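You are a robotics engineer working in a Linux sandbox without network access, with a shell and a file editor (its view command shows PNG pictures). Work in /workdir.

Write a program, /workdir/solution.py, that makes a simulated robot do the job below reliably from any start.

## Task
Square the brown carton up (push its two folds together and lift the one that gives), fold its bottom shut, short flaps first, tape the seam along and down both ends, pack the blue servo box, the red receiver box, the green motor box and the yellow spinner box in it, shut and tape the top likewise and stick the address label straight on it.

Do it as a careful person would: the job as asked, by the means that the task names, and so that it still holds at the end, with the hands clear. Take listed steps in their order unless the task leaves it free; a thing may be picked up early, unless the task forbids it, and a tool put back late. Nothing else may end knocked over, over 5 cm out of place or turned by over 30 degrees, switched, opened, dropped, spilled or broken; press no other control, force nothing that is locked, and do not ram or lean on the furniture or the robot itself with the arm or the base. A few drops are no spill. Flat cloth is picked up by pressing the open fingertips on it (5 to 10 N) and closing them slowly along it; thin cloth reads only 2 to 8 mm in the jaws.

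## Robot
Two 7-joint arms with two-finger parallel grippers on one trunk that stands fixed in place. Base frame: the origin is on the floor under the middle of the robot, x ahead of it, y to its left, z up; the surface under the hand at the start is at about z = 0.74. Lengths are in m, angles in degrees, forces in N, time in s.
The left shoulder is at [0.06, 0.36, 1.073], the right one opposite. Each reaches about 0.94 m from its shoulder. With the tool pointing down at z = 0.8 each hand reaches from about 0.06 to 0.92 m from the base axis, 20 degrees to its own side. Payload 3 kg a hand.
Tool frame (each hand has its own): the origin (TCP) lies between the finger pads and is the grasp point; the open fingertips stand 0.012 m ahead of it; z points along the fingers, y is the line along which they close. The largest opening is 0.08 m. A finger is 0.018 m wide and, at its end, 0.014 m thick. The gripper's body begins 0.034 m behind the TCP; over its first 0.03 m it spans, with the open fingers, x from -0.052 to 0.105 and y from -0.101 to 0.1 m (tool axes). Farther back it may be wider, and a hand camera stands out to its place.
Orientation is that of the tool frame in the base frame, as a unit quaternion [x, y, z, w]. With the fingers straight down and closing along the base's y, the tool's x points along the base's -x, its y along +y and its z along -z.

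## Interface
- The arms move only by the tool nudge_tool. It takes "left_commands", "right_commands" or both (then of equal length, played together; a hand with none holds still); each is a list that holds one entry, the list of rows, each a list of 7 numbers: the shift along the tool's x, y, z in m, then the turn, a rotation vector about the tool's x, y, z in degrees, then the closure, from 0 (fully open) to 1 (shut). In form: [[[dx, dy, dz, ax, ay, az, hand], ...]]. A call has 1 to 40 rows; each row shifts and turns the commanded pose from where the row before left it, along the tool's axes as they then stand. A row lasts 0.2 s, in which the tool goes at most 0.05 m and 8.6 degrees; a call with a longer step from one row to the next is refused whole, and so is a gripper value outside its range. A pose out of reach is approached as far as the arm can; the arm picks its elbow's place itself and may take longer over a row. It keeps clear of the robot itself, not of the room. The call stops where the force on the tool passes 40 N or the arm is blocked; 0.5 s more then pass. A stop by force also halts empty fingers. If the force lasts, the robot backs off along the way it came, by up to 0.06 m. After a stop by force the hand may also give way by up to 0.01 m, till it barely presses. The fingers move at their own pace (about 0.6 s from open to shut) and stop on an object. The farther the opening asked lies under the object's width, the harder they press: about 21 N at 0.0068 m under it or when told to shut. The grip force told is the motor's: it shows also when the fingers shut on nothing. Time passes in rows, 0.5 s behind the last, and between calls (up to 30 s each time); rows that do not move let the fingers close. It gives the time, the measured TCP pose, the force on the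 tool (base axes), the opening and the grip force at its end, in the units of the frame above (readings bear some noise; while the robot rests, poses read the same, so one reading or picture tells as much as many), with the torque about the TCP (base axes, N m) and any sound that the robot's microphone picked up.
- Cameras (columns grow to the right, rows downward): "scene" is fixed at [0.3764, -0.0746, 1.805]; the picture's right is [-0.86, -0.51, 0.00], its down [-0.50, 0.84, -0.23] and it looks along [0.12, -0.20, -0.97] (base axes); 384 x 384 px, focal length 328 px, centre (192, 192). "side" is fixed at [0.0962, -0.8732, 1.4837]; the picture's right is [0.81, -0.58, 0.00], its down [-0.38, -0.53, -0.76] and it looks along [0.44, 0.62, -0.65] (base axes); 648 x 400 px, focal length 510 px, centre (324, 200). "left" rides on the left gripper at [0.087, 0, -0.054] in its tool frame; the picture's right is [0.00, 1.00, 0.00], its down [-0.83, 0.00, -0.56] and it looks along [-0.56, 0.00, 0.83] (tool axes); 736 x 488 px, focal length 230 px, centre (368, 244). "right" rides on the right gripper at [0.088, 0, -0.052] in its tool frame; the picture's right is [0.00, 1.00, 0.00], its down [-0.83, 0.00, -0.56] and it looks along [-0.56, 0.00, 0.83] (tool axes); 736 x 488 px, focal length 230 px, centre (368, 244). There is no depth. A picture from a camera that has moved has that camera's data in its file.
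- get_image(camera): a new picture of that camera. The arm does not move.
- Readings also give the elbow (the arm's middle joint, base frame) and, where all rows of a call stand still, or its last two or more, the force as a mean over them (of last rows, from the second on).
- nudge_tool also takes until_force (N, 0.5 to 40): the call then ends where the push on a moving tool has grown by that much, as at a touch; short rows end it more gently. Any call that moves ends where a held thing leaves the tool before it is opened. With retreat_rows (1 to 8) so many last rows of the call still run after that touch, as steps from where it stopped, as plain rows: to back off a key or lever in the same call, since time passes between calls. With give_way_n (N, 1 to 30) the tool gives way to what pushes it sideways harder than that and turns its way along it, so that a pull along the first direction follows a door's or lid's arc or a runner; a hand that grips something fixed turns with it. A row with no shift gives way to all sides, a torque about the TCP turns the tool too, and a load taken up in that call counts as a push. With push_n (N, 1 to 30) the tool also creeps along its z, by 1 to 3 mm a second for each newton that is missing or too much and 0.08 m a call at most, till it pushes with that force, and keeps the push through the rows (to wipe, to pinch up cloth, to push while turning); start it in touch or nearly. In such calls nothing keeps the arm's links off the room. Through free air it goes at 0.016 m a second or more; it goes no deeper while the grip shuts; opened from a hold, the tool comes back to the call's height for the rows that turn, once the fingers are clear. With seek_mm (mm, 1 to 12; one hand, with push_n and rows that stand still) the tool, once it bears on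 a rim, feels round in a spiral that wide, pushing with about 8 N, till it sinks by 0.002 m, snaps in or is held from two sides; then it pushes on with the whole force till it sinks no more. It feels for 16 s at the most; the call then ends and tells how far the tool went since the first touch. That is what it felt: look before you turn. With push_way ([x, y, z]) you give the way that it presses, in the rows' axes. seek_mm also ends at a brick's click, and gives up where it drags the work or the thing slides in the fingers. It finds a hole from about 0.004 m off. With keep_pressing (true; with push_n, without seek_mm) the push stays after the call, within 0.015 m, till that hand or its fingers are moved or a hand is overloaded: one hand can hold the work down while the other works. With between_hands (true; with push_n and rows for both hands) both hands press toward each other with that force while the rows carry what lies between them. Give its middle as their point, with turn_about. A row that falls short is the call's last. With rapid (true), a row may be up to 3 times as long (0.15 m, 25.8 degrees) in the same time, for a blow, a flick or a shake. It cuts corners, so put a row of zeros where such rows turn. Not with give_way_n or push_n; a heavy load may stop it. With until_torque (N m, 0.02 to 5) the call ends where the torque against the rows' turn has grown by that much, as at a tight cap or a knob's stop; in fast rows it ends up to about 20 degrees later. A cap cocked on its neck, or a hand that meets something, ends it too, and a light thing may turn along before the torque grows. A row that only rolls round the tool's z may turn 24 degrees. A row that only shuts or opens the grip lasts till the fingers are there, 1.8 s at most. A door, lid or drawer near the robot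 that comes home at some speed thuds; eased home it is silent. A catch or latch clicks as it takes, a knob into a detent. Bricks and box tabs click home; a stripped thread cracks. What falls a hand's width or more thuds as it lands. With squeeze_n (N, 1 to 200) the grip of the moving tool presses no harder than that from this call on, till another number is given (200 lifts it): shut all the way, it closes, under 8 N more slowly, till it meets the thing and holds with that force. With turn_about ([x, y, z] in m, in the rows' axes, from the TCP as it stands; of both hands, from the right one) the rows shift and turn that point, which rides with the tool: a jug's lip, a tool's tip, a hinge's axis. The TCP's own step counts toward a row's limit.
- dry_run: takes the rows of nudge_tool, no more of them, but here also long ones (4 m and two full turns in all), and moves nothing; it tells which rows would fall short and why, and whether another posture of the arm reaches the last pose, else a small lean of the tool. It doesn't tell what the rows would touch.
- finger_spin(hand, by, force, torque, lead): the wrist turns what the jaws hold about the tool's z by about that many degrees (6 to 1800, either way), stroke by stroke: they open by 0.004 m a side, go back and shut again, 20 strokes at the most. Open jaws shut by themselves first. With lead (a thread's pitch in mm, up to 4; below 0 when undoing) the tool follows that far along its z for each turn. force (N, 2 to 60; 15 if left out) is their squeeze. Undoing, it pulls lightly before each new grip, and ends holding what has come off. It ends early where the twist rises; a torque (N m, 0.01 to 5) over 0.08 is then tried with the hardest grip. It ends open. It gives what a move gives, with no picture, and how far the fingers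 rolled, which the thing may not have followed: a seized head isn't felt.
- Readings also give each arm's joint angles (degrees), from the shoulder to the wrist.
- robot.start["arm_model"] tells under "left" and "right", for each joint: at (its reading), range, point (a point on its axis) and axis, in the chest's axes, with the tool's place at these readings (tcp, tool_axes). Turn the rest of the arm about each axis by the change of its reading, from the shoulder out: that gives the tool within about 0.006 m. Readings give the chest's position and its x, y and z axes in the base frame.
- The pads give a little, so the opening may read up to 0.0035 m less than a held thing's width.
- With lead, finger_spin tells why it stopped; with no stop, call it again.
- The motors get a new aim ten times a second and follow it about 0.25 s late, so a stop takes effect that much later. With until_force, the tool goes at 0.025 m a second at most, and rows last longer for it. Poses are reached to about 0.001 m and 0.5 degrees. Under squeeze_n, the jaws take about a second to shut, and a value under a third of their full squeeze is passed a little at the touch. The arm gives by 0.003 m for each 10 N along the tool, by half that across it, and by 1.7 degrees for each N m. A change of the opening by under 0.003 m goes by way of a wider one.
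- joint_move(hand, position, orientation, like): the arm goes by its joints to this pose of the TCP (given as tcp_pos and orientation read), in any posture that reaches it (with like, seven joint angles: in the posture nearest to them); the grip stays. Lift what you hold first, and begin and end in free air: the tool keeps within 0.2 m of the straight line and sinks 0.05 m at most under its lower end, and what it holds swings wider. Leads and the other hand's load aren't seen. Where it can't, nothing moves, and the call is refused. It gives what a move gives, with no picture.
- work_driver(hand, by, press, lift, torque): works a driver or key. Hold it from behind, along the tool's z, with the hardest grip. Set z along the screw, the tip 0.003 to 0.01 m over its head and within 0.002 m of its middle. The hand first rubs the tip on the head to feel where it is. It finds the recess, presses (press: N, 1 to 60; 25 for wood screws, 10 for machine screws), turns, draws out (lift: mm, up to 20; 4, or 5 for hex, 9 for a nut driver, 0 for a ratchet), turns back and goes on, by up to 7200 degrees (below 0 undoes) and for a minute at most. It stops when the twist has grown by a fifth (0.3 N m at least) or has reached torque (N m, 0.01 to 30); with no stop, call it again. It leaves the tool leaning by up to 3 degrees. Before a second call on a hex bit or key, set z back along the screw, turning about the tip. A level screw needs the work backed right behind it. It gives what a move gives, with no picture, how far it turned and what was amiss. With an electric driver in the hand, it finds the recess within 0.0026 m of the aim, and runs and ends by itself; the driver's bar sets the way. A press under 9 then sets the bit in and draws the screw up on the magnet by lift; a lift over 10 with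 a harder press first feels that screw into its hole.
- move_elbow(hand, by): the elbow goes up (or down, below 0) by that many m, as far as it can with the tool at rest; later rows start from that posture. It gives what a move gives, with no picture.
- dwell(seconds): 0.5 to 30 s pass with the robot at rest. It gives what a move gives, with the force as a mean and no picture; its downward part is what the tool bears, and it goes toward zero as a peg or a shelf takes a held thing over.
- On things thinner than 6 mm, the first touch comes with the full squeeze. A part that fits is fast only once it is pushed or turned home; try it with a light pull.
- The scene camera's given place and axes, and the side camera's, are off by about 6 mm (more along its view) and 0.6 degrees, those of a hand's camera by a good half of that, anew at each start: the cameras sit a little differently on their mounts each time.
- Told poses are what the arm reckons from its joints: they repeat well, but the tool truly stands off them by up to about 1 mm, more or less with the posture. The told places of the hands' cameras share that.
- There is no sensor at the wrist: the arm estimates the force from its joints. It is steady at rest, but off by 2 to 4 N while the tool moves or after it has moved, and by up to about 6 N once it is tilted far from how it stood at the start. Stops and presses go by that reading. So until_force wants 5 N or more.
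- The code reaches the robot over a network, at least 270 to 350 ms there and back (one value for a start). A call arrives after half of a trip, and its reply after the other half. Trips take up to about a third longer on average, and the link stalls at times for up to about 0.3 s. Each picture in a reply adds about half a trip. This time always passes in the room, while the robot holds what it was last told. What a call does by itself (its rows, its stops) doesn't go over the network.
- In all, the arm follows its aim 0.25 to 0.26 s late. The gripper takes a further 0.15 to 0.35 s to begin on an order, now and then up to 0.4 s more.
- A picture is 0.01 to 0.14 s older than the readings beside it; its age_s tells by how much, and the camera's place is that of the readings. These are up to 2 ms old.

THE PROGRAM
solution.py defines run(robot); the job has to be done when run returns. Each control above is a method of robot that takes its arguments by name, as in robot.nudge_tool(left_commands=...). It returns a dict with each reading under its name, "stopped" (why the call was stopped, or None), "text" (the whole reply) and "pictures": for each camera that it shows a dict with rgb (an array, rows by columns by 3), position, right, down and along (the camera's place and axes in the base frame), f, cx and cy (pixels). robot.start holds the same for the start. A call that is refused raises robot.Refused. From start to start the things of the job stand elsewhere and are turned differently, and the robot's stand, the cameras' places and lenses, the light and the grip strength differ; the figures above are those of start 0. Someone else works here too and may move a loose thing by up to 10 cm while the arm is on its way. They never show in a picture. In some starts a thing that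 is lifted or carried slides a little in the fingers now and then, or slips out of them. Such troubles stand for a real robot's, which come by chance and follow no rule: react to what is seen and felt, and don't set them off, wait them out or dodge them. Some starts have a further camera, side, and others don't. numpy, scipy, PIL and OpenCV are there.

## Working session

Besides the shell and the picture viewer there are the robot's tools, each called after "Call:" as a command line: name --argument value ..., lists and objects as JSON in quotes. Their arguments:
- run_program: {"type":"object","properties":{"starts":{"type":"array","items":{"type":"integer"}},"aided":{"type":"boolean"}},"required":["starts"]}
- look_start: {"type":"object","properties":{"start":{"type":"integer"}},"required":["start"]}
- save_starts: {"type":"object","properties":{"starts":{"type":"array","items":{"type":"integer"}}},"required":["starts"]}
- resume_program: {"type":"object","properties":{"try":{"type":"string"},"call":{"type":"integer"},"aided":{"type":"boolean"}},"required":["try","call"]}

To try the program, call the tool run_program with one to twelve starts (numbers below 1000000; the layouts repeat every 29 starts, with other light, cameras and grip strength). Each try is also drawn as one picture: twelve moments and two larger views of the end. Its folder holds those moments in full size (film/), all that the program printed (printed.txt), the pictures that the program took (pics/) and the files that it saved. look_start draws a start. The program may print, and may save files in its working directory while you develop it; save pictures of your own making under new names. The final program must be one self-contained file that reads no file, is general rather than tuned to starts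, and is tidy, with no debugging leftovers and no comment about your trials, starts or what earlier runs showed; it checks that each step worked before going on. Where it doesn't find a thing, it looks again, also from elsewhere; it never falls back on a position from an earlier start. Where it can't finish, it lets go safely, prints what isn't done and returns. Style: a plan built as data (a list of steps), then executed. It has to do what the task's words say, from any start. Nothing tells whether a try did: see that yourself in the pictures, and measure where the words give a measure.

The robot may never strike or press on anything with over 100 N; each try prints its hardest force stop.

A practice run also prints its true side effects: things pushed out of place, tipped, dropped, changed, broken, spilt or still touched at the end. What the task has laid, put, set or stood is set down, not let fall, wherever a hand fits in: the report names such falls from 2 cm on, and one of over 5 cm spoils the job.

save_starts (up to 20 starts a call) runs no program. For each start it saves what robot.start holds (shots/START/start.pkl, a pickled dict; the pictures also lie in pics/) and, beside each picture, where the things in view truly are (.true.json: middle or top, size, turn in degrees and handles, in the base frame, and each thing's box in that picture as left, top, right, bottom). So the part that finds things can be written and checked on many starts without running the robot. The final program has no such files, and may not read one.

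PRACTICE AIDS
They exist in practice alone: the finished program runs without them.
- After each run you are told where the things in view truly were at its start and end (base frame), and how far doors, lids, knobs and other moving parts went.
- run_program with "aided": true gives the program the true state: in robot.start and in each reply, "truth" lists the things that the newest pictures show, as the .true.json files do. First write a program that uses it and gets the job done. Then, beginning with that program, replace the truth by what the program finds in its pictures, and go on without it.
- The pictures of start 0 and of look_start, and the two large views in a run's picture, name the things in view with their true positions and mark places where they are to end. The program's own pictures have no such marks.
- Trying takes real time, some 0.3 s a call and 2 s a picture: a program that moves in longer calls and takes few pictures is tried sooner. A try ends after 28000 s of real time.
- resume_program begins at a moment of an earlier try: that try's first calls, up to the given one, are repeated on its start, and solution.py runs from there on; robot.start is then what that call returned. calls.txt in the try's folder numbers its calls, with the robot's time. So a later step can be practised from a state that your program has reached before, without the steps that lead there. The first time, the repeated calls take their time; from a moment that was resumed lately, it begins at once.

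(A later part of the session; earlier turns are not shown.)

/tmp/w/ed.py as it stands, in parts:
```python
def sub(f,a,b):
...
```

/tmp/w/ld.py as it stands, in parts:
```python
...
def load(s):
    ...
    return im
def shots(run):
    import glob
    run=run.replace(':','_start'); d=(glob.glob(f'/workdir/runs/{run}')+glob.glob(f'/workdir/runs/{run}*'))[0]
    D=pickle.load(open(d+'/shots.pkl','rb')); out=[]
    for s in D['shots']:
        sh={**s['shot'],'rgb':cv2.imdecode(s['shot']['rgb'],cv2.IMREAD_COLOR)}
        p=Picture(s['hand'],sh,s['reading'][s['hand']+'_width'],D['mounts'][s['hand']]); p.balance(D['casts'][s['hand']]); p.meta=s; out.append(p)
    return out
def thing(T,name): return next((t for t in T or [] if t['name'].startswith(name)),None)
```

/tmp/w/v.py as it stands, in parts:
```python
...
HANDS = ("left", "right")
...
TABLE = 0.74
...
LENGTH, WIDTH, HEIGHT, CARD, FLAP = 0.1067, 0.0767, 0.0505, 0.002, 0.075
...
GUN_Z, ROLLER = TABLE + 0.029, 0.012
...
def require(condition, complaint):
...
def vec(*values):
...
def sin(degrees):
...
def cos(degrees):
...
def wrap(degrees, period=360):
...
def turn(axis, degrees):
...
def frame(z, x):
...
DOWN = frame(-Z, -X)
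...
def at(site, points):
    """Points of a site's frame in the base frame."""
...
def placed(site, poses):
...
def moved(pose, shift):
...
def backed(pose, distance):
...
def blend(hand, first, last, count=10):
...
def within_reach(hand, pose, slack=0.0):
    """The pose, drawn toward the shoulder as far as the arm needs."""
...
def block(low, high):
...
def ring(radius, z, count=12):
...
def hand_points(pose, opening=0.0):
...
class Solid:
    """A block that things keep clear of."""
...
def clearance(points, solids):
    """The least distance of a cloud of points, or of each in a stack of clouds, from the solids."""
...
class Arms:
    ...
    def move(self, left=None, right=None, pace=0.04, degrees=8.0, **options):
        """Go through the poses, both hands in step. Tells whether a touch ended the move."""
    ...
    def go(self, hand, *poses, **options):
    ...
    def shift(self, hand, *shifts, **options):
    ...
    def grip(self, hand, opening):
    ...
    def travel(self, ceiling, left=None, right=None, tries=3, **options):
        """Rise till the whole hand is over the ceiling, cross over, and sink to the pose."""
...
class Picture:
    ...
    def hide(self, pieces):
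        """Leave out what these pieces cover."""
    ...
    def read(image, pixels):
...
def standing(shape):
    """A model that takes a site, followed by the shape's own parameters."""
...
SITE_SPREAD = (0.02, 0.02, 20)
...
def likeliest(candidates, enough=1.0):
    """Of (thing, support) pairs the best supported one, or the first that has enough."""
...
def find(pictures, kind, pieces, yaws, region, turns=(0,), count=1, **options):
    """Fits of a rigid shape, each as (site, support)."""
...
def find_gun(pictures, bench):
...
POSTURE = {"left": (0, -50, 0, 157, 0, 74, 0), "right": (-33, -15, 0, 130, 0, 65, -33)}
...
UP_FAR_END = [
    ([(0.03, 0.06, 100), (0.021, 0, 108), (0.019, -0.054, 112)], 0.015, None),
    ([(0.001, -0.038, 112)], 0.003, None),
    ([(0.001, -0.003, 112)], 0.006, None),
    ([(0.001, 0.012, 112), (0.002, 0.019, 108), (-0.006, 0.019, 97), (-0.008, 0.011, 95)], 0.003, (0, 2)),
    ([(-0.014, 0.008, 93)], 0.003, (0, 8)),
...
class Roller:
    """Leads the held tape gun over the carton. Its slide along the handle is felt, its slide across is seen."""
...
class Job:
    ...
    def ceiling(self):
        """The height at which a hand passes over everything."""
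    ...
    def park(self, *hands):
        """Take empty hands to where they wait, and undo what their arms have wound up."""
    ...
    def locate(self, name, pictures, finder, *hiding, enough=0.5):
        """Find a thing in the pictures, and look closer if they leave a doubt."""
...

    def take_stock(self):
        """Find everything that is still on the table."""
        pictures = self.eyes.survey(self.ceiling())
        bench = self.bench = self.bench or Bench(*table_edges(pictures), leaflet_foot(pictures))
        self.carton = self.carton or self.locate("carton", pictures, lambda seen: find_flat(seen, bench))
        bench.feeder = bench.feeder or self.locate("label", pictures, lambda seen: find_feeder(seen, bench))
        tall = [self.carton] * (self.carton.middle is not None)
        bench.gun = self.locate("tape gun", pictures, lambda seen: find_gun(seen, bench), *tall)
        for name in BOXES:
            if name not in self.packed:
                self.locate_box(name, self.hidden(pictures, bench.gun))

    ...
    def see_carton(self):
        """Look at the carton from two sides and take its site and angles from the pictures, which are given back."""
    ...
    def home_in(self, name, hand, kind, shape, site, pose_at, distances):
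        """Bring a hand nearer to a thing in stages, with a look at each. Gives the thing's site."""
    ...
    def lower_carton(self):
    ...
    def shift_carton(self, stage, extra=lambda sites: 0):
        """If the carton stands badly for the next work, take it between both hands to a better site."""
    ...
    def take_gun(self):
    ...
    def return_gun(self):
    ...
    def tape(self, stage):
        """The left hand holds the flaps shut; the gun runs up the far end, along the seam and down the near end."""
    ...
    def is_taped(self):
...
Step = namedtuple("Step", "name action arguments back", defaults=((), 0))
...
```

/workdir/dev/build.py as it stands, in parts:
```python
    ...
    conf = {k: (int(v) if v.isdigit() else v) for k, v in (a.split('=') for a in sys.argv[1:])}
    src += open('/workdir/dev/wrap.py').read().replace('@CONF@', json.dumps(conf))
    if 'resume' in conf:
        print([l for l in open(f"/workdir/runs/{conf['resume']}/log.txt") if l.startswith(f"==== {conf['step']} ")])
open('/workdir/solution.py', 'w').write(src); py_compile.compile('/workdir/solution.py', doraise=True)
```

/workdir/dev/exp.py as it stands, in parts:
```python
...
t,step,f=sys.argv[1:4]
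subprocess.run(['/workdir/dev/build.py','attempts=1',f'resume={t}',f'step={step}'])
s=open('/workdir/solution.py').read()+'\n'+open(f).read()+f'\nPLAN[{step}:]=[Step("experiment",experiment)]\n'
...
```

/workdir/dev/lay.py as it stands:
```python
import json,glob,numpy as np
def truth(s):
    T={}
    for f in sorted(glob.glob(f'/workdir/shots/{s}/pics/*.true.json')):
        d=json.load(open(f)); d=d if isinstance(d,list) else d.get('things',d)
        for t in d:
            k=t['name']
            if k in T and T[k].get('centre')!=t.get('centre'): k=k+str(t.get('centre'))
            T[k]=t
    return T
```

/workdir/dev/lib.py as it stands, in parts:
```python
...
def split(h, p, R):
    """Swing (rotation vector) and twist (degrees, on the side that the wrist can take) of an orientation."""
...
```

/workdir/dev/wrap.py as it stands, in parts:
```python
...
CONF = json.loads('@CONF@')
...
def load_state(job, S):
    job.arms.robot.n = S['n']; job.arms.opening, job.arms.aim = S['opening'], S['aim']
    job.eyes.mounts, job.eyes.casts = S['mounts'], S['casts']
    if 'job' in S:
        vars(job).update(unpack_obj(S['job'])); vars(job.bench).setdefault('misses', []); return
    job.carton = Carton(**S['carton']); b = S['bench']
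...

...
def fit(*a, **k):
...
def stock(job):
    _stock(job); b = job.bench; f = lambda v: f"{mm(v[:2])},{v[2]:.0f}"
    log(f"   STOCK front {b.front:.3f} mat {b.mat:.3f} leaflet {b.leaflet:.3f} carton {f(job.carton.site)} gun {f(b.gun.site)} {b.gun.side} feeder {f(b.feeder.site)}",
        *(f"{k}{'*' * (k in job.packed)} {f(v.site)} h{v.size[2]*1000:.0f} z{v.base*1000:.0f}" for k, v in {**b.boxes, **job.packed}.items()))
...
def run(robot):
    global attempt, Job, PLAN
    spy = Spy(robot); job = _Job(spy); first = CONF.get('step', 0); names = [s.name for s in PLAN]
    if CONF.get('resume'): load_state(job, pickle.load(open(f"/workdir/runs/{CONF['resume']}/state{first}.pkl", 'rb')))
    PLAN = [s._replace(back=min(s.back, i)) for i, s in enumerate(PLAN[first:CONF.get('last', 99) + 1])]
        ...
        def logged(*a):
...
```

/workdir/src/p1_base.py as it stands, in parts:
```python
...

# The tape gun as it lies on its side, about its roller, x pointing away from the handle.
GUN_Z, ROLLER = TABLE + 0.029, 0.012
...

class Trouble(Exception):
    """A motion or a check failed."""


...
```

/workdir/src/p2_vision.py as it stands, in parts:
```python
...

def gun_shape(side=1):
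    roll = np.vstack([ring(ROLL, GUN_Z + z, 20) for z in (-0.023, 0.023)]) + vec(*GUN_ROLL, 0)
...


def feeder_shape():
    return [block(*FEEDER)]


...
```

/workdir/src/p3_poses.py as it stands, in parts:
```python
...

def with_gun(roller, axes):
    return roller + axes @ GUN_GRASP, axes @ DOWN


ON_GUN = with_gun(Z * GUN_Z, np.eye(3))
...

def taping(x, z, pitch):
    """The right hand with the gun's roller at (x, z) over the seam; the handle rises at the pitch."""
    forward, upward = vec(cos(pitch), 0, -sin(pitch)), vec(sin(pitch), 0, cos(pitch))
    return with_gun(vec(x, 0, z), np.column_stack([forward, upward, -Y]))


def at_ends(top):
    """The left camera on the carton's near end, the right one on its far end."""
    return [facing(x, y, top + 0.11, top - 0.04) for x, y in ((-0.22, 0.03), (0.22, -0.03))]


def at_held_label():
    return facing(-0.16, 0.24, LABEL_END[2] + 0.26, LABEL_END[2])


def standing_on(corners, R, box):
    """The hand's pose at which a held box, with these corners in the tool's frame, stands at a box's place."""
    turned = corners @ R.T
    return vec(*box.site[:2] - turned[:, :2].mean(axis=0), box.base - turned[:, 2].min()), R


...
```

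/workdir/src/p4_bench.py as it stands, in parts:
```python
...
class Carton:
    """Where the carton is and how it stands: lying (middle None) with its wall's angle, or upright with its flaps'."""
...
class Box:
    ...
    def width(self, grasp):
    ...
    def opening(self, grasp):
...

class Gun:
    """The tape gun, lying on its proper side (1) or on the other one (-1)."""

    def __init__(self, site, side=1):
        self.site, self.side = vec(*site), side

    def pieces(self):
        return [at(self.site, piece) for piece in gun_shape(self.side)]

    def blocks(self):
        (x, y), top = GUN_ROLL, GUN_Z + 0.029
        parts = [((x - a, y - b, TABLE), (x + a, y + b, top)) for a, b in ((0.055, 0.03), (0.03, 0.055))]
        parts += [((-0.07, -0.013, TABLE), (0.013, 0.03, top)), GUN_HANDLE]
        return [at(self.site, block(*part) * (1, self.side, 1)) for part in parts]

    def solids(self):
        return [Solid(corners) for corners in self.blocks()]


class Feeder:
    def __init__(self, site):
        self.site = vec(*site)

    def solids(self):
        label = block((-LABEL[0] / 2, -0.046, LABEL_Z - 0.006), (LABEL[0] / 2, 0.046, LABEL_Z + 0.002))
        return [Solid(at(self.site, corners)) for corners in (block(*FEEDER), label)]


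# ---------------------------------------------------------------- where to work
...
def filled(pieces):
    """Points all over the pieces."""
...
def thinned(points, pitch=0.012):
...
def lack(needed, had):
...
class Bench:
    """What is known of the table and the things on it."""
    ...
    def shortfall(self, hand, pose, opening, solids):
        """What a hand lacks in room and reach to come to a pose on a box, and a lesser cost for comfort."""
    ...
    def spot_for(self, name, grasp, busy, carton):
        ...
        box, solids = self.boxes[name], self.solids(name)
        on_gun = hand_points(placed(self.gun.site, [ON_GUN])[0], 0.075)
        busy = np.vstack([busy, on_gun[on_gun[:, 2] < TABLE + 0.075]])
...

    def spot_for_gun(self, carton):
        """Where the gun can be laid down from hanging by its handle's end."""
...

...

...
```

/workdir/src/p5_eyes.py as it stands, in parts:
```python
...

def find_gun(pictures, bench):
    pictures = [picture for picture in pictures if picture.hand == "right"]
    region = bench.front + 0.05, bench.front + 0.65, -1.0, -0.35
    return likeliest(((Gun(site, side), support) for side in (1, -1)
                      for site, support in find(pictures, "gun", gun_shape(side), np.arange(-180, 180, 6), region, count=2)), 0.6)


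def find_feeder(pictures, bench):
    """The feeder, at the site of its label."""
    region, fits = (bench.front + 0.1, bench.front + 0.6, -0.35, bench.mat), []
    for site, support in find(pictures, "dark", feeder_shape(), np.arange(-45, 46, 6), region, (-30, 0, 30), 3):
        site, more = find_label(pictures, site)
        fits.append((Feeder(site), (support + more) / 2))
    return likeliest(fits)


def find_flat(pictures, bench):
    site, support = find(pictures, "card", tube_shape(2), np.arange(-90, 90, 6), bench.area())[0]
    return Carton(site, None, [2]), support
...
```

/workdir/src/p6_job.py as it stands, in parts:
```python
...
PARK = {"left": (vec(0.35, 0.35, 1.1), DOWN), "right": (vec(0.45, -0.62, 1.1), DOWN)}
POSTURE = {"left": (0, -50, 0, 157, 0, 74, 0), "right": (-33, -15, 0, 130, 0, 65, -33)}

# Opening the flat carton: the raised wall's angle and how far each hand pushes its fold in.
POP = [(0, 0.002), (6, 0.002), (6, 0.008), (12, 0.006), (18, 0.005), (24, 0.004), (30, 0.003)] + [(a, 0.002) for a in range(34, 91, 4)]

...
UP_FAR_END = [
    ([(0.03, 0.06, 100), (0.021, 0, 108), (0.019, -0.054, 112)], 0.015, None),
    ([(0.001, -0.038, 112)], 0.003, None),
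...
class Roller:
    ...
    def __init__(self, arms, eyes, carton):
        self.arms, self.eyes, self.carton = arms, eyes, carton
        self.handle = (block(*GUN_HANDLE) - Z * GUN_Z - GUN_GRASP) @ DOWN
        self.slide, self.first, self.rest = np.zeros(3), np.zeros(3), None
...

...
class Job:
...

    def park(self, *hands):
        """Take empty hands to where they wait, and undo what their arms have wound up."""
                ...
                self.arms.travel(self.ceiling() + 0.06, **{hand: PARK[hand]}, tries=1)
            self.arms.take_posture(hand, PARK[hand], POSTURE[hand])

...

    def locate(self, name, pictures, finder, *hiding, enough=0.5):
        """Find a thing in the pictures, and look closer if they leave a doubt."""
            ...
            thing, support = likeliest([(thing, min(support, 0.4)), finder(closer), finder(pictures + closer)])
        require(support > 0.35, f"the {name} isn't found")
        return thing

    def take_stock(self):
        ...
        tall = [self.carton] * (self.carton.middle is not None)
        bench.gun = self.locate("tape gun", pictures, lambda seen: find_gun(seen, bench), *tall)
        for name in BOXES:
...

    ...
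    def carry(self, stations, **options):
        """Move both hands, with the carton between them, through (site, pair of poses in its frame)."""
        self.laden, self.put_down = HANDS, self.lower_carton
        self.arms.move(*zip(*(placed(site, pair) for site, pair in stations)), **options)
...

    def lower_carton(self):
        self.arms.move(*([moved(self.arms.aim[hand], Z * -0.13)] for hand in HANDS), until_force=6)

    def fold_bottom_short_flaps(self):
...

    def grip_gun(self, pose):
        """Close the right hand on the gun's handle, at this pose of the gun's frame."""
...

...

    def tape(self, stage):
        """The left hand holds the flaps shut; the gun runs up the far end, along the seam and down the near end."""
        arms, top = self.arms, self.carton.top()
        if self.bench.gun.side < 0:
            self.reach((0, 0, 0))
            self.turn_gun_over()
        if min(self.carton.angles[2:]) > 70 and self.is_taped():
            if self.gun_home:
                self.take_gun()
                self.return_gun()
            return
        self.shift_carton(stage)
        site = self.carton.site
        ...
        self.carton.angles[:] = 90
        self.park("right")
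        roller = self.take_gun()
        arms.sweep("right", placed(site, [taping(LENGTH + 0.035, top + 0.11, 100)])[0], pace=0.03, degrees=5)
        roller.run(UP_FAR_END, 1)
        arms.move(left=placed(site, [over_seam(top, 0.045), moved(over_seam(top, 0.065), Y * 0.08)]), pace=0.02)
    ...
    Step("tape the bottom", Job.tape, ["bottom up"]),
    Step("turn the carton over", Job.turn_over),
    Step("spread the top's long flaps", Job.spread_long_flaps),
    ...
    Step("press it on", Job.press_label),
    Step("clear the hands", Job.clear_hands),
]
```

```bash
cd /tmp/w; for d in /workdir/runs/057_start{4,14,19,25} /workdir/runs/058_start17; do grep -h "nudge take_label" $d/log.txt | grep -v '|L' | tail -5 | head -3 | sed -E 's/ q-?[0-9]+(,-?[0-9]+){6}//g; s/(blu|gre|red|yel)\[[^]]*\] //g' | cut -c1-140; done; python3 m2.py 2 0.9 065:25:385 065:25:391 065:25:394 065:25:397
```

```text
[509] nudge take_label:1725 t1204 |R 691,-166,829 F-1,0,0 w32.4
[510] nudge take_label:1726 t1206 |R 715,-168,825 F-1,-0,-0 w32.4
[511] nudge take_label:1727 t1207 |R 714,-167,835 F-7,-0,16 w2.5 ## add[770,-169,824 y-93 t0] 
[480] nudge take_label:1725 t1207 |R 674,-132,830 F3,2,-1 w32.0
[481] nudge take_label:1726 t1209 |R 699,-132,826 F3,1,-2 w32.0
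[482] nudge take_label:1727 t1211 |R 700,-132,834 F4,1,12 w3.4 ## add[754,-133,824 y-92 t0] 
[408] nudge take_label:1725 t1014 |R 796,-132,829 F0,-0,0 w32.4
[409] nudge take_label:1726 t1017 |R 821,-133,825 F0,-0,-0 w32.4
[410] nudge take_label:1727 t1018 |R 822,-133,836 F2,-1,14 w2.3 ## add[874,-133,825 y-92 t0] 
[422] nudge take_label:1819 t1043 |R 673,-182,829 F2,4,-2 w31.6
[423] nudge take_label:1820 t1045 |R 698,-177,826 F0,3,-1 w31.6
[424] nudge take_label:1821 t1047 |R 699,-177,832 F2,3,10 w4.5 ## add[750,-166,823 y-78 t0] 
```

View /tmp/w/o.png

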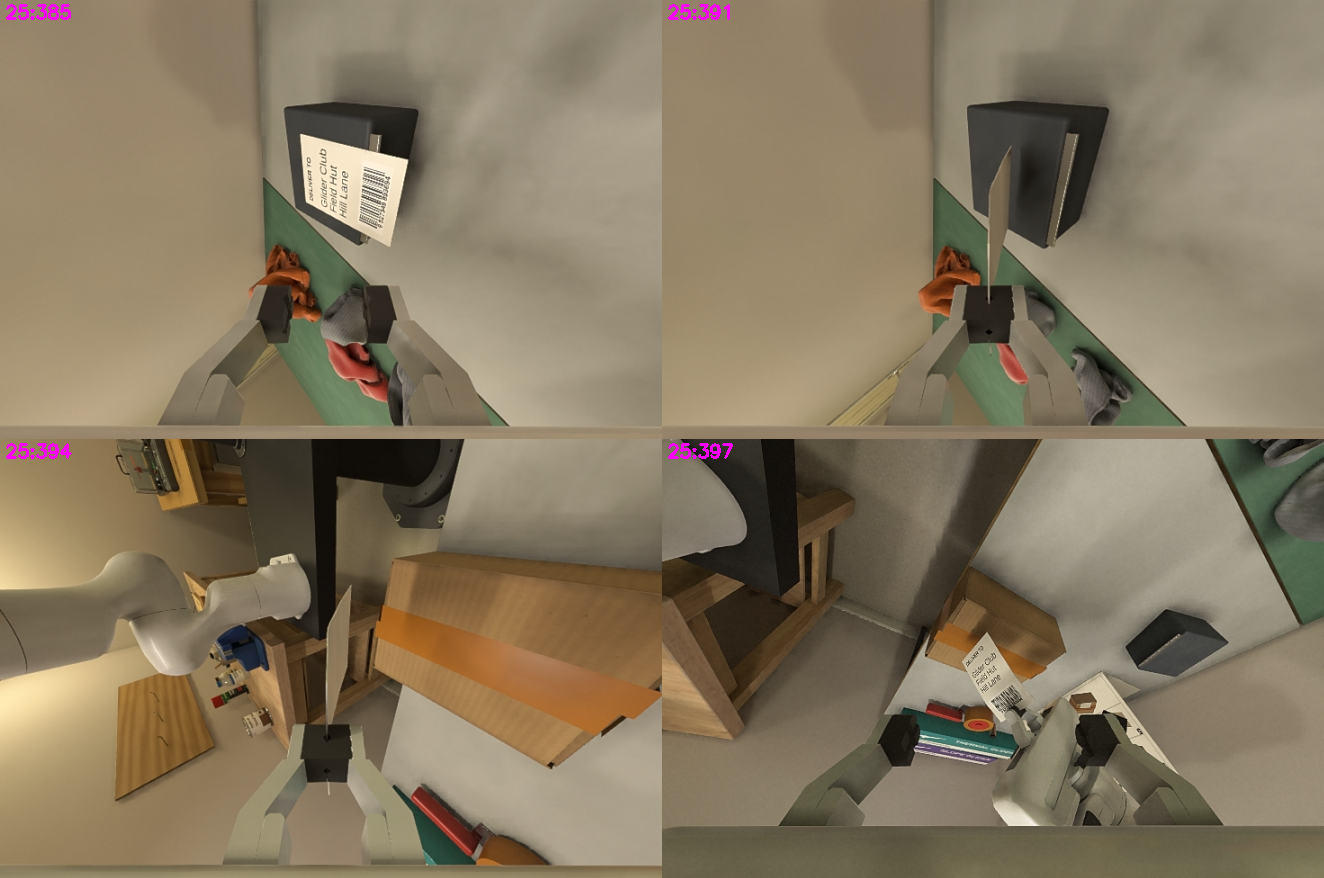

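```bash
cd /workdir/runs; for f in 05[4-8]_start*/log.txt; do python3 - "$f" <<'EOF'
import re,sys
L=open(sys.argv[1]).read().split('\n'); prev=None; held=False
for i,l in enumerate(L):
    m=re.match(r'\[(\d+)\] nudge (\w+):\d+ t(\d+) .*?\|R (\S+) F(\S+) w(\S+)',l)
    if not m: continue
    w=float(m[6])
    if held and w<5:
        print(sys.argv[1][:-8], 'prev', prev, '-> ', m[1], m[2], m[3], m[4], re.findall(r'<[^>]*>',l), [g for k in L[i:i+40] for g in re.findall(r'gun\[[^]]*\]',k)][:2])
    held = m[2] in ('take_gun','tape','return_gun','grip_gun','turn_gun_over') and 15<w<30
    prev=(m[1],m[2],m[3],m[4])
EOF
done; Q=1 W=200 /tmp/w/l 058:25 107 160 | grep -v "^\[[0-9]*\] get_i" | sed -E 's/\|L [^|]*//; s/##.*//' | cut -c1-120
```

```text
056_start8 prev ('313', 'take_gun', '789', '592,-760,808') ->  314 take_gun 792 592,-760,1027 [] []
058_start22 prev ('190', 'take_gun', '456', '508,-640,1026') ->  191 tape 459 548,-584,1056 ['<heard: thud>'] ['gun[559,-701,769 y33 t0]', 'gun[560,-701,798 y33 t0]']
058_start22 prev ('592', 'return_gun', '1416', '420,-549,1150') ->  593 return_gun 1421 520,-641,1028 ['<heard: thud>'] ['gun[433,-663,767 y56 t175]', 'gun[433,-663,767 y56 t176]']
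058_start3 prev ('377', 'tape', '919', '722,-334,1133') ->  379 tape 920 721,-333,1133 [] ['gun[867,-248,789 y-139 t90]']
[108] shut_long_flaps:1627 t276 |R 626,-391,1057 F0,-0,2 w0.0 q15,8,-28,112,35,71,-117
   FIT card 562,-309 -0.9 q0.60 d -1,4 0.3
[111] shut_long_flaps:1629 t281 |R 627,-353,933 F-2,-2,11 w0.0 q17,18,-25,119,46,58,-126 
[112] tape:1782 t282 
[113] tape:1784 t285 
[114] tape:1785 t287 
[115] tape:1786 t288 |R 627,-352,960 F0,0,1 w0.0 q18,15,-26,119,43,60,-123 
[116] tape:1788 t293 |R 449,-620,1100 F2,1,0 w0.0 q1,-18,-32,130,-10,65,-26
[117] joint tape:1788 t295 |R 450,-620,1100 F2,1,1 w0.0 q-33,-15,-0,131,-0,64,-34
[118] grip_gun:1727 t299 |R 659,-716,937 F0,1,1 w55.9 q-31,34,-0,90,0,56,-29
   FIT gun 845,-755 -1.5 q0.72 d 0,-1 0.0
[120] home_in:1412 t301 |R 659,-718,838 F1,0,0 w55.9 q-31,42,-0,91,0,46,-30
   FIT gun 844,-756 -1.7 q0.76 d -1,-1 -0.2
[122] home_in:1412 t305 |R 659,-717,778 F1,1,1 w55.9 q-31,49,-0,90,0,41,-30
[123] grip_gun:1729 t307 |R 658,-717,778 F1,1,0 w21.9 q-31,49,-0,90,0,41,-30 
   SLIDE red -1.0,1.5 -0.8 q0.90
[125] take_gun:1750 t309 |R 658,-718,807 F1,1,-5 w21.9 q-30,46,-0,90,0,44,-29 
[126] take_gun:1751 t312 |R 658,-717,1027 F-1,2,-5 w21.9 q-30,29,-1,85,0,67,-29 
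[127] tape:1790 t318 |R 770,-325,1207 F3,-1,-2 w21.9 q-25,37,15,72,78,98,81 
   SLIDE red -1.8,0.5 -0.2 q0.93
[129] tape:1791 t323 |R 789,-325,1026 F2,-2,-1 w21.9 q-23,53,13,69,74,96,81 
   SLIDE red -1.7,0.9 -0.1 q0.93
[131] tape:1791 t326 |R 772,-325,1042 F6,-1,-3 w21.9 q-24,48,13,75,74,96,78 <heard: rip> 
   SLIDE red -1.3,0.5 -0.2 q0.93
[133] tape:1791 t329 |R 772,-325,1077 F6,-0,-3 w21.9 q-24,45,14,75,74,96,81 <heard: rip> 
   SLIDE red -1.5,0.6 -0.1 q0.88
[135] tape:1791 t336 |R 710,-323,1114 F5,1,2 w21.9 q-28,31,15,93,76,97,62 <heard: rip> 
   SLIDE red -1.8,0.8 -0.2 q0.94
[137] tape:1791 t338 |R 698,-323,1116 F4,1,9 w21.9 q-29,29,15,96,76,98,59 
   SLIDE red -1.6,0.6 -0.2 q0.95
[139] tape:1791 t341 |R 666,-322,1118 F4,0,9 w21.9 q-30,24,15,104,76,99,52 <heard: rip> 
   SLIDE red -0.2,0.8 -0.7 q0.83
[141] tape:1791 t344 |R 618,-321,1120 F4,-1,6 w21.9 q-32,16,14,113,76,101,45 <heard: rip> 
[142] tape:1792 t346 
[143] tape:1794 t349 
[144] tape:1795 t351 
   SLIDE red -1.0,0.7 -0.5 q0.88
[146] tape:1796 t353 |R 571,-320,1120 F3,-1,9 w21.9 q-34,9,14,123,76,103,40 <heard: rip> 
   SLIDE red -0.1,0.8 -0.1 q0.88
[148] tape:1796 t356 |R 517,-319,1121 F4,-0,5 w21.9 q-35,1,12,132,75,105,35 <heard: rip> 
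   SLIDE red -0.1,-0.0 -0.6 q0.94
[150] tape:1796 t360 |R 395,-315,1110 F4,-2,7 w21.9 q-37,-16,6,152,69,111,10 <heard: rip, rip, rip> 
   SLIDE red 0.3,0.4 -0.4 q0.96
[152] tape:1796 t366 |R 325,-315,1065 F-2,0,-1 w22.0 q-40,-20,4,163,60,111,-16 <heard: rip> 
[153] tape:1796 t371 |R 281,-314,1009 F-7,-1,-1 w22.0 q-40,-15,-0,168,53,106,-47 
   SLIDE red 0.0,0.9 -0.3 q0.98
[155] tape:1796 t373 |R 280,-314,997 F-5,-1,-1 w22.1 q-40,-12,-0,168,53,104,-50 <heard: rip> 
   SLIDE red 0.2,0.8 -0.3 q0.97
[157] tape:1796 t375 |R 280,-314,970 F-4,-0,-0 w22.1 q-39,-5,-0,167,53,101,-54 <heard: rip> 
   SLIDE red 0.0,0.8 -0.4 q0.94
[159] tape:1796 t383 |R 310,-315,1043 F4,0,-1 w22.0 q-39,-18,0,165,58,109,-8 
   SLIDE red 0.1,0.3 -0.7 q0.86
```

```bash
cd /workdir/runs; grep -ho "<heard: [^>]*>" 05[78]_start*/log.txt | tr -d '<>' | sed 's/heard: //' | tr ',' '\n' | sed 's/^ //' | sort | uniq -c; Q=1 W=200 /tmp/w/l 058:25 156 170 | grep -v "^\[[0-9]*\] get_i" | sed -E 's/\|L [^|]*//; s/##.*//' | cut -c1-120; Q=1 W=200 /tmp/w/l 057:25 140 170 | grep -v "^\[[0-9]*\] get_i" | sed -E 's/\|L [^|]*//; s/##.*//' | grep '|R' | cut -c1-120; grep -h STOCK 05[78]_start*/log.txt | cut -c1-100 | sort -u | head -30
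```

```text
    322 rip
     30 snap
      3 thud
   SLIDE red 0.2,0.8 -0.3 q0.97
[157] tape:1796 t375 |R 280,-314,970 F-4,-0,-0 w22.1 q-39,-5,-0,167,53,101,-54 <heard: rip> 
   SLIDE red 0.0,0.8 -0.4 q0.94
[159] tape:1796 t383 |R 310,-315,1043 F4,0,-1 w22.0 q-39,-18,0,165,58,109,-8 
   SLIDE red 0.1,0.3 -0.7 q0.86
[161] tape:1796 t385 |R 322,-315,1152 F2,-1,-3 w22.0 q-40,-33,1,160,64,120,17 <heard: snap> 
[162] tape:1797 t388 
[163] return_gun:1758 t391 |R 322,-315,1152 F2,-1,-2 w22.0 q-40,-33,1,160,64,120,17
[164] return_gun:1759 t395 |R 421,-550,1150 F2,-1,-2 w22.0 q-44,10,-9,116,54,131,12 
[165] return_gun:1760 t400 |R 658,-717,1026 F1,2,-4 w21.9 q-29,29,-3,85,1,67,-30 
[166] return_gun:1761 t403 |R 659,-717,806 F1,2,-3 w21.9 q-29,46,-2,90,2,44,-30 
[167] return_gun:1762 t405 |R 659,-717,778 F-1,1,0 w21.9 q-29,49,-2,90,3,41,-31 
[168] return_gun:1764 t406 |R 659,-717,776 F0,1,0 w55.9 q-29,49,-2,89,3,42,-31 
[169] return_gun:1766 t409 |R 659,-717,926 F1,2,-0 w55.9 q-28,35,-3,90,2,55,-30
[170] see_carton:1386 t414 |R 608,-423,1052 F0,-0,0 w79.9 q-28,5,19,114,9,67,-125 
   SEE 562,-311 y0.4 a85,84,89,90 sk1 q0.64 err -0.3,0.7 y-0.6 true 90,90,90,90
   STOCK front 0.346 mat 0.070 leaflet 0.764 carton 439,-289,-1 gun 697,-671,0 1 feeder 736,-141,4 b
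   STOCK front 0.346 mat 0.070 leaflet 0.764 carton 452,-286,-10 gun 697,-671,0 1 feeder 736,-141,4 
   STOCK front 0.346 mat 0.070 leaflet 0.764 carton 463,-248,7 gun 697,-671,0 1 feeder 736,-141,4 bl
   STOCK front 0.346 mat 0.070 leaflet 0.764 carton 507,-324,0 gun 471,-518,56 -1 feeder 736,-141,4 
   STOCK front 0.346 mat 0.070 leaflet 0.764 carton 528,-307,2 gun 705,-672,1 1 feeder 736,-141,4 bl
   STOCK front 0.346 mat 0.070 leaflet 0.764 carton 531,-306,3 gun 706,-666,33 1 feeder 736,-141,4 b
   STOCK front 0.348 mat 0.018 leaflet 0.796 carton 505,-364,27 gun 747,-739,-0 1 feeder 748,-167,12
   STOCK front 0.348 mat 0.020 leaflet 0.808 carton 472,-350,4 gun 779,-741,15 1 feeder 764,-191,5 b
   STOCK front 0.348 mat 0.020 leaflet 0.808 carton 539,-311,3 gun 782,-746,15 1 feeder 764,-191,5 y
   STOCK front 0.348 mat 0.020 leaflet 0.808 carton 545,-309,1 gun 791,-745,15 1 feeder 764,-191,5 b
   STOCK front 0.348 mat 0.020 leaflet 0.808 carton 557,-304,2 gun 778,-742,15 1 feeder 764,-191,5 b
   STOCK front 0.348 mat 0.020 leaflet 0.808 carton 559,-303,2 gun 780,-746,15 1 feeder 764,-191,5 b
   STOCK front 0.348 mat 0.066 leaflet 0.824 carton 555,-315,-2 gun 703,-762,-0 1 feeder 750,-132,-2
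   STOCK front 0.348 mat 0.066 leaflet 0.824 carton 561,-267,13 gun 692,-761,-1 1 feeder 750,-132,-2
   STOCK front 0.348 mat 0.066 leaflet 0.824 carton 561,-269,13 gun 692,-761,-1 1 feeder 750,-132,-2
   STOCK front 0.348 mat 0.070 leaflet 0.768 carton 474,-279,-10 gun 702,-674,-5 1 feeder 774,-120,-
   STOCK front 0.348 mat 0.070 leaflet 0.768 carton 507,-287,6 gun 702,-674,-5 1 feeder 774,-120,-7 
   STOCK front 0.348 mat 0.070 leaflet 0.768 carton 527,-305,5 gun 745,-680,-6 1 feeder 774,-120,-7 
   STOCK front 0.348 mat 0.070 leaflet 0.768 carton 529,-304,6 gun 723,-679,-5 1 feeder 774,-120,-7 
   STOCK front 0.348 mat 0.070 leaflet 0.768 carton 529,-305,5 gun 734,-680,-6 1 feeder 774,-120,-7 
   STOCK front 0.348 mat 0.070 leaflet 0.768 carton 532,-305,6 gun 716,-678,-5 1 feeder 774,-120,-7 
   STOCK front 0.354 mat -0.024 leaflet 0.768 carton 532,-407,9 gun 711,-870,-12 1 feeder 764,-153,-
   STOCK front 0.354 mat -0.030 leaflet 0.812 carton 533,-372,13 gun 754,-691,31 1 feeder 767,-168,-
   STOCK front 0.354 mat -0.030 leaflet 0.812 carton 534,-373,13 gun 754,-692,31 1 feeder 767,-168,-
   STOCK front 0.354 mat -0.030 leaflet 0.812 carton 569,-307,3 gun 753,-691,31 1 feeder 767,-168,-3
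   STOCK front 0.354 mat -0.030 leaflet 0.812 carton 572,-308,3 gun 753,-692,31 1 feeder 767,-168,-3
   STOCK front 0.446 mat -0.032 leaflet 0.896 carton 521,-300,-6 gun 830,-738,14 1 feeder 841,-206,2
   STOCK front 0.446 mat -0.032 leaflet 0.896 carton 522,-300,-5 gun 830,-738,15 1 feeder 841,-206,2
   STOCK front 0.446 mat -0.032 leaflet 0.896 carton 523,-300,-5 gun 830,-738,14 1 feeder 841,-206,2
   STOCK front 0.446 mat -0.032 leaflet 0.896 carton 523,-300,-6 gun 830,-738,14 1 feeder 841,-206,2
```

```bash
cd /tmp/w; cat > gl.py <<'EOF'
from ld import *
for run in ('058:22','058:3'):
    P=shots(run); last=None
    for p in P:
        t=thing(p.meta['truth'],'red tape gun')
        if t and p.hand=='right':
            k=(tuple(np.round(t['centre'],2)),round(t['yaw']),t.get('tilt'))
            if k!=last and t['centre'][2]<0.8: print(run,p.meta['n'],p.meta['who'],k)
            last=k
EOF
python3 gl.py
```

```text
bash: 11451 Killed                     python3 gl.py
```

```bash
cd /workdir/runs; for f in 05[78]_start*/log.txt; do echo -n "${f:0:11} "; grep -h "snap" $f | sed -E 's/^\[([0-9]+)\] nudge (\w+):[0-9]+ t[0-9]+ \|R ([-0-9,]+) .*/\1:\3/' | tr '\n' ' '; echo; done; free -g | head -2; cd /tmp/w; python3 - <<'EOF'
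s=open('ld.py').read()
s=s.replace("def shots(run):","def shots(run,keep=lambda s:True):").replace("    for s in D['shots']:\n","    for s in filter(keep,D['shots']):\n")
open('ld.py','w').write(s)
import pickle
for run in ('058_start22','058_start3'):
    last=None
    for m in pickle.load(open(f'/workdir/runs/{run}/shots.pkl','rb'))['shots']:
        t=next((t for t in m['truth'] or [] if t['name']=='red tape gun'),None)
        if t and m['hand']=='right':
            k=(tuple(round(v,2) for v in t['centre']),round(t['yaw']),t.get('tilt'))
            if t['centre'][2]<0.8 and (k!=last or (m['who'].startswith('take_stock') and m['n']>400 and run[-1]=='3') or (m['who'].startswith('take_stock') and m['n']>590)): print(run,m['n'],m['who'],k)
            last=k
EOF
```

```text
057_start12 
057_start14 177:422,-549,1150 268:324,-322,1152 463:306,-306,1076 
057_start19 194:324,-320,1151 391:312,-301,1078 
057_start25 
057_start4/ 191:323,-315,1152 272:327,-326,1152 491:303,-326,1078 
057_start8/ 127:385,-320,1109 138:322,-320,1150 208:382,-318,1109 219:317,-319,1152 304:318,-319,1151 558:281,-328,1150 629:303,-323,1074 
058_start12 295:321,-314,1151 523:313,-301,1076 
058_start17 183:314,-314,1041 387:303,-308,1076 
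058_start22 271:420,-552,1149 375:307,-335,1153 589:266,-328,1077 
058_start25 161:322,-315,1152 364:311,-308,1076 
058_start27 211:421,-550,1151 310:420,-549,1150 398:251,-340,1010 497:250,-334,1011 596:249,-336,1011 
058_start3/ 198:316,-323,1152 
               total        used        free      shared  buff/cache   available
Mem:               3           0           3           0           0           3
058_start22 3 take_stock:1352 ((0.55, -0.62, 0.77), 0, 0)
058_start22 208 take_stock:1352 ((0.56, -0.7, 0.77), 33, 0)
058_start22 296 take_stock:1352 ((0.56, -0.62, 0.77), 1, 0)
058_start22 517 confirm_carton:1397 ((0.56, -0.62, 0.77), 1, 0)
058_start22 608 take_stock:1352 ((0.43, -0.66, 0.77), 56, 175)
058_start22 611 take_stock:1352 ((0.43, -0.66, 0.77), 56, 175)
058_start22 614 take_stock:1352 ((0.43, -0.66, 0.77), 56, 175)
058_start22 617 take_stock:1352 ((0.43, -0.66, 0.77), 56, 175)
058_start22 646 take_stock:1352 ((0.53, -0.68, 0.79), 131, 90)
058_start22 649 take_stock:1352 ((0.53, -0.68, 0.79), 131, 90)
058_start22 652 take_stock:1352 ((0.53, -0.68, 0.79), 131, 90)
058_start22 655 take_stock:1352 ((0.53, -0.68, 0.79), 131, 90)
058_start22 672 take_stock:1352 ((0.53, -0.68, 0.79), 131, 90)
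058_start22 675 take_stock:1352 ((0.53, -0.68, 0.79), 131, 90)
058_start22 678 take_stock:1352 ((0.53, -0.68, 0.79), 131, 90)
058_start22 681 take_stock:1352 ((0.53, -0.68, 0.79), 131, 90)
058_start22 698 take_stock:1352 ((0.53, -0.68, 0.79), 131, 90)
058_start22 701 take_stock:1352 ((0.53, -0.68, 0.79), 131, 90)
058_start22 704 take_stock:1352 ((0.53, -0.68, 0.79), 131, 90)
058_start22 707 take_stock:1352 ((0.53, -0.68, 0.79), 131, 90)
058_start3 51 check_box:1465 ((0.58, -0.8, 0.77), -11, 0)
058_start3 286 home_in:1409 ((0.58, -0.8, 0.77), -11, 0)
058_start3 404 look_over:1334 ((0.87, -0.25, 0.79), -139, 90)
```

```bash
cd /tmp/w; cat > e1.py <<'EOF'
from ed import sub
import glob
def cut(f,a,b,new):
    f=glob.glob(f'/workdir/src/{f}*')[0]; s=open(f).read(); i=s.index(a); j=s.index(b,i); open(f,'w').write(s[:i]+new+s[j:])
cut('p1','# The tape gun as it lies','\n\nclass Trouble','''# The tape gun about its roller, x pointing away from the handle and y toward the roll.
GUN_ROLL, ROLL = np.array([-0.105, 0.06, 0]), 0.0535
GUN_HANDLE = ((-0.2935, 0.0233, -0.016), (-0.1655, 0.0432, 0.015))
GUN_GRASP, GRASP_OFFSET = np.array([-0.187, 0.033, 0]), 0.008
# How it lies, as (roll, pitch, height of the roller): on its proper side, on the other one, or on its back.
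GUN_LIES = (0, 0, TABLE + 0.029), (-180, 0, TABLE + 0.029), (-90, -21.5, TABLE + 0.148)
''')
cut('p2','def gun_shape','def feeder_shape','''def lying(points, roll, pitch, z):
    """Points of the gun's own frame in that of its site."""
    return points @ (turn(Y, pitch) @ turn(X, roll)).T + Z * z


def gun_shape(*lie):
    roll = np.vstack([ring(ROLL, z, 20) for z in (-0.023, 0.023)]) + GUN_ROLL
    return [lying(piece, *lie) for piece in (roll, block(*GUN_HANDLE))]


''')
cut('p3','def with_gun','def at_ends','''def taping(x, z, pitch):
    """The right hand with the gun's roller at (x, z) over the seam; the handle rises at the pitch."""
    axes = frame(-Y, vec(cos(pitch), 0, -sin(pitch)))
    return vec(x, 0, z) + axes @ (GUN_GRASP + Z * GRASP_OFFSET), axes @ DOWN


HANDOVER = vec(0.52, -0.1, 1.1)


def hanging_gun(backward, away=0.0):
    """The right hand on the handle of the gun, which hangs nose down; its camera is up at 0 and down at 180."""
    return HANDOVER - Y * (GRASP_OFFSET + away), frame(Y, turn(Y, -backward) @ Z)


def on_hanging_gun(twist, up=0.0):
    """The left hand on the end of that handle."""
    return HANDOVER + Z * (0.096 + up), turn(Z, twist) @ DOWN


''')
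cut('p4','class Gun:','class Feeder','''class Gun:
    def __init__(self, site, lie=GUN_LIES[0]):
        self.site, self.lie = vec(*site), lie
        self.quarter = round(lie[0] / 90)

    def pieces(self):
        return [at(self.site, piece) for piece in gun_shape(*self.lie)]

    def blocks(self):
        parts = [block((-x, -y, -0.029), (x, y, 0.029)) + GUN_ROLL for x, y in ((0.055, 0.03), (0.03, 0.055))]
        parts += [block((-0.07, -0.013, -0.029), (0.013, 0.03, 0.029)), block(*GUN_HANDLE)]
        return [at(self.site, lying(part, *self.lie)) for part in parts]

    def solids(self):
        return [Solid(corners) for corners in self.blocks()]

    def grasp(self, backward=0):
        """The hand's pose on the handle's upper face; its camera is over the handle at 0 and over the roll at 180."""
        axes = turn(Y, self.lie[1]) @ turn(X, wrap(self.lie[0], 90))
        return placed(self.site, [(lying(GUN_GRASP, *self.lie) + axes[:, 2] * GRASP_OFFSET, axes @ turn(Z, backward) @ DOWN)])[0]

    def load(self, backward=0):
        """Points all over the gun, in the frame of the tool that grasps it."""
        p, R = self.grasp(backward)
        return (thinned(filled(self.blocks()), 0.02) - p) @ R


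''')
sub('p4','hand_points(placed(self.gun.site, [ON_GUN])[0], 0.075)','hand_points(self.gun.grasp(), 0.075)')
f='/workdir/src/p4_bench.py'; s=open(f).read(); s=s[:s.index('    def spot_for_gun')]+'''    def gun_way(self, first, last, load, carton):
        """The right hand's way with the gun, no higher than the table and the things on it demand."""
        solids = self.solids("gun") + carton + [Solid(block((0, -2, 0), (2, 2, TABLE)))]
        way, levels = [within_reach("right", pose) for pose in blend("right", first, last, 20)], TABLE + np.arange(0.03, 0.5, 0.01)

        def lowest(p, R):
            points = np.vstack([load @ R.T, hand_points((0, R), 0.02)]) + p * (1, 1, 0)
            return levels[clearance(points + levels[:, None, None] * Z, solids) < 0.03].max(initial=levels[0]) + 0.01

        heights = vec(first[0][2], *(lowest(*pose) for pose in way[1:-1]), last[0][2])
        apart = np.abs(np.subtract.outer(range(len(way)), range(len(way))))
        heights = np.max(heights - 0.03 * lack(apart, 1), axis=1)
        return [(vec(*p[:2], z), R) for (p, R), z in zip(way, heights)] + [last]
'''; open(f,'w').write(s)
cut('p5','def find_gun','def find_feeder','''def find_gun(pictures, bench):
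    """The gun on its proper side, or else in any way that it may have fallen."""
    def fits(lie, region, seen):
        return [(Gun(site, lie), support) for site, support in find(seen, "gun", gun_shape(*lie), np.arange(-180, 180, 6), region, count=2)]

    def tilted(gun):
        values, support = fit(pictures, "gun", standing(gun_shape), (*gun.site, *gun.lie), SITE_SPREAD + (6, 6, 0.015))
        return Gun(values[:3], values[3:]), support - 0.08

    usual = bench.front + 0.05, bench.front + 0.65, -1.0, -0.35
    best = likeliest(fits(GUN_LIES[0], usual, [picture for picture in pictures if picture.hand == "right"]))
    if best[1] >= 0.6:
        return best
    found = [entry for lie in GUN_LIES for entry in fits(lie, (bench.front - 0.1, bench.front + 0.65, -1.0, bench.mat), pictures)]
    return likeliest([best] + found + [tilted(gun) for gun, _ in found])


''')
sub('p6','''POSTURE = {"left": (0, -50, 0, 157, 0, 74, 0), "right": (-33, -15, 0, 130, 0, 65, -33)}\n''','''POSTURE = {"left": (0, -50, 0, 157, 0, 74, 0), "right": (-33, -15, 0, 130, 0, 65, -33)}
# For taping the right shoulder is turned, to keep clear of the gun's handle.
GUN_POSTURE = (0, -18, -31, 130, -10, 65, -26)\n''')
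sub('p6','([(0.03, 0.06, 100), (0.021, 0, 108),','([(0.03, 0.045, 102), (0.021, 0, 108),')
sub('p6','(block(*GUN_HANDLE) - Z * GUN_Z - GUN_GRASP) @ DOWN','(block(*GUN_HANDLE) - GUN_GRASP - Z * GRASP_OFFSET) @ DOWN')
sub('p6','def park(self, *hands):','def park(self, *hands, posture=None):')
sub('p6','PARK[hand], POSTURE[hand])','PARK[hand], posture or POSTURE[hand])')
sub('p6','def locate(self, name, pictures, finder, *hiding, enough=0.5):','def locate(self, name, pictures, finder, *hiding, enough=0.5, otherwise=None):')
sub('p6','''        require(support > 0.35, f"the {name} isn't found")
        return thing
''','''        require(support > 0.35 or otherwise, f"the {name} isn't found")
        return thing if support > 0.35 else otherwise
''')
sub('p6','find_gun(seen, bench), *tall)','find_gun(seen, bench), *tall, otherwise=self.gun_home)')
sub('p6','self.laden, self.put_down = HANDS, self.lower_carton','self.laden, self.put_down = HANDS, lambda: self.lower(*HANDS)')
sub('p6','''    def lower_carton(self):
        self.arms.move(*([moved(self.arms.aim[hand], Z * -0.13)] for hand in HANDS), until_force=6)
''','''    def lower(self, *hands):
        self.arms.move(**{hand: [moved(self.arms.aim[hand], Z * -0.18)] for hand in hands}, until_force=6)
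''')
cut('p6','    def grip_gun','    def tape(','''    def take_gun(self, backward=0):
        """Close the right hand on the gun's handle. Its place is kept in mind till it lies there again."""
        arms, gun = self.arms, self.bench.gun
        self.park("right", posture=GUN_POSTURE)
        arms.opening["right"] = 0.056
        arms.travel(self.ceiling(), right=backed(gun.grasp(backward), 0.16))
        gun = self.bench.gun = Gun(self.home_in("tape gun", "right", "gun", gun_shape(*gun.lie), gun.site,
                                                lambda site: Gun(site, gun.lie).grasp(backward), (0.06, 0)), gun.lie)
        require(abs(arms.grip("right", 0) - (0.031 if gun.quarter % 2 else 0.021)) < 0.006, "the tape gun isn't gripped")
        self.gun_home = self.gun_home or gun
        self.laden, self.put_down = ("right",), lambda: self.lay_gun(gun, backward)

    def carry_gun(self, goal, load):
        arms = self.arms
        arms.go("right", *self.bench.gun_way(arms.aim["right"], goal, load, self.carton.solids()), pace=0.03, degrees=6)
        require(arms.width("right") > 0.01, "the tape gun slipped out")

    def lay_gun(self, there, backward=0):
        arms, pose = self.arms, there.grasp(backward)
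        if arms.width("right") < 0.01:
            return
        self.carry_gun(moved(pose, Z * 0.03), there.load(backward))
        arms.go("right", pose, pace=0.005, until_force=10)
        require(arms.width("right") > 0.01, "the tape gun slipped out")
        arms.grip("right", 0.056)
        self.bench.gun, self.laden, self.put_down = there, (), None
        self.gun_home = None if there is self.gun_home else self.gun_home
        arms.shift("right", Z * 0.15, pace=0.015)

    def regrip_gun(self, backward):
        """Hang the gun in the left hand, which turns it, and take it again the proper way."""
        arms, gun = self.arms, self.bench.gun
        twist = -90 - 90 * gun.quarter
        self.carry_gun(hanging_gun(backward), gun.load(backward))
        arms.opening["left"] = 0.04
        arms.travel(HANDOVER[2] + 0.125, left=on_hanging_gun(twist, 0.045))
        require(not arms.go("left", on_hanging_gun(twist), until_force=8), "the left hand met the tape gun")
        require(arms.grip("left", 0) > 0.014, "the left hand missed the tape gun")
        self.laden, self.put_down = ("left",), lambda: self.lower("left")
        arms.grip("right", 0.07)
        arms.go("right", hanging_gun(backward, 0.085), pace=0.02)
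        arms.move([on_hanging_gun(angle) for angle in np.linspace(twist, -90, 13)],
                  [hanging_gun(angle, 0.085) for angle in np.linspace(backward, 0, 13)])
        require(not arms.go("right", hanging_gun(0), until_force=8), "the right hand met the tape gun")
        require(arms.grip("right", 0) > 0.014, "the tape gun slipped out")
        self.laden, self.put_down = ("right",), lambda: self.lay_gun(self.gun_home)
        arms.grip("left", 0.04)
        arms.go("left", on_hanging_gun(-90, 0.045), moved(on_hanging_gun(-90, 0.045), Y * 0.2))

    def fetch_gun(self):
        """If the gun has slipped out of the hand, bring it back to its place."""
        if not self.gun_home:
            return
        bench, gun = self.bench, self.bench.gun
        solids = bench.solids("gun") + self.carton.solids()
        backward = min((0, 180), key=lambda angle: bench.shortfall("right", gun.grasp(angle), 0.056, solids)[0] + 1e-5 * angle)
        self.park("left")
        self.take_gun(backward)
        if backward or gun.quarter:
            self.regrip_gun(backward)
        self.lay_gun(self.gun_home)

''')
cut('p6','        if self.bench.gun.side < 0:','        self.shift_carton(stage)','''        if min(self.carton.angles[2:]) > 70 and self.is_taped():
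            return
        self.fetch_gun()
''')
cut('p6','''        self.park("right")
        roller = self.take_gun()''','        roller.run(UP_FAR_END, 1)','''        self.take_gun()
        roller = Roller(arms, self.eyes, self.carton)
        self.carry_gun(placed(site, [taping(LENGTH + 0.03, top + 0.045, 102)])[0], self.gun_home.load())
''')
sub('p6','''        self.return_gun()
        self.see_carton()''','''        self.lay_gun(self.gun_home)
        self.see_carton()''')
sub('p6','''    Step("turn the carton over"''','''    Step("have the tape gun back in its place", Job.fetch_gun),
    Step("turn the carton over"''')
sub('p6','''    Step("clear the hands"''','''    Step("leave the tape gun in its place", Job.fetch_gun),
    Step("clear the hands"''')
W='/workdir/dev/wrap.py'
sub(W,"{b.gun.side} feeder","{np.round(b.gun.lie,3)} feeder")
sub(W,"vars(job.bench).setdefault('misses', []); return","vars(job.bench).setdefault('misses', []); g = job.bench.gun; job.bench.gun = g if hasattr(g, 'lie') else Gun(g.site); return")
sub(W,"state{first}.pkl\", 'rb')))","state{CONF.get('state', first)}.pkl\", 'rb')))")
sub('/workdir/dev/build.py',"{conf['step']} \")","{conf.get('state', conf['step'])} \")")
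EOF
python3 e1.py; /workdir/dev/build.py x=1; grep -n "ROLLER\|GUN_Z\|ON_GUN\|with_gun\|\.side\|sweep" /workdir/src/*.py; cat > gf.py <<'EOF'
from ld import *
import pickle,time
for run,ns,st in (('058:22',(606,618),18),('058:22',(644,656),18),('058:22',(206,218),8),('058:3',(385,404),18),('058:22',(0,13),1)):
    P=shots(run,lambda s: ns[0]<=s['n']<=ns[1] and s['who'].startswith('take_stock'))
    S=pickle.load(open(f"/workdir/runs/{run.replace(':','_start')}/state{st}.pkl",'rb'))['job']
    b=S['bench'][2]; bench=Bench(b['front'],b['mat'],b['leaflet']); c=Carton(**S['carton'][2]); 
    if c.middle:
        c.angles[:]=85
        for p in P: p.hide(c.pieces())
    t0=time.time(); g,q=find_gun(P,bench); t=[thing(p.meta['truth'],'red tape gun') for p in P]; t=[x for x in t if x]
    print(run,[p.meta['n'] for p in P],g.site,np.round(g.lie,3),round(q,2),'handle',g.pieces()[1].mean(0),t and (t[0]['centre'],t[0]['yaw'],t[0].get('tilt')),round(time.time()-t0,1))
EOF
python3 gf.py
```

```text
/workdir/src/p1_base.py:332:    def sweep(self, hand, goal, **options):
058:22 [607, 608, 610, 611, 613, 614, 616, 617] [ 0.582 -0.641 28.557] [0.    0.    0.769] 0.27 handle [ 0.364 -0.722  0.768] ([0.433, -0.663, 0.767], 56.0, 175) 1.4
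058:22 [645, 646, 648, 649, 651, 652, 654, 655] [  0.455  -0.598 130.845] [-90.    -21.5     0.888] 0.59 handle [ 0.587 -0.75   0.773] ([0.529, -0.683, 0.789], 131.0, 90) 1.5
058:22 [207, 208, 210, 211, 213, 214] [ 0.706 -0.665 33.812] [0.    0.    0.769] 0.62 handle [ 0.497 -0.765  0.768] ([0.559, -0.701, 0.769], 33.0, 0) 0.1
058:3 [392, 393, 395, 396, 398, 399, 401, 402] [   0.782   -0.322 -138.303] [-90.    -21.5     0.888] 0.6 handle [ 0.932 -0.188  0.773] [] 1.4
058:22 [2, 3, 5, 6, 8, 9, 11, 12] [ 0.697 -0.671  0.36 ] [0.    0.    0.769] 0.65 handle [ 0.467 -0.639  0.768] ([0.554, -0.621, 0.769], 0.0, 0) 0.1
```

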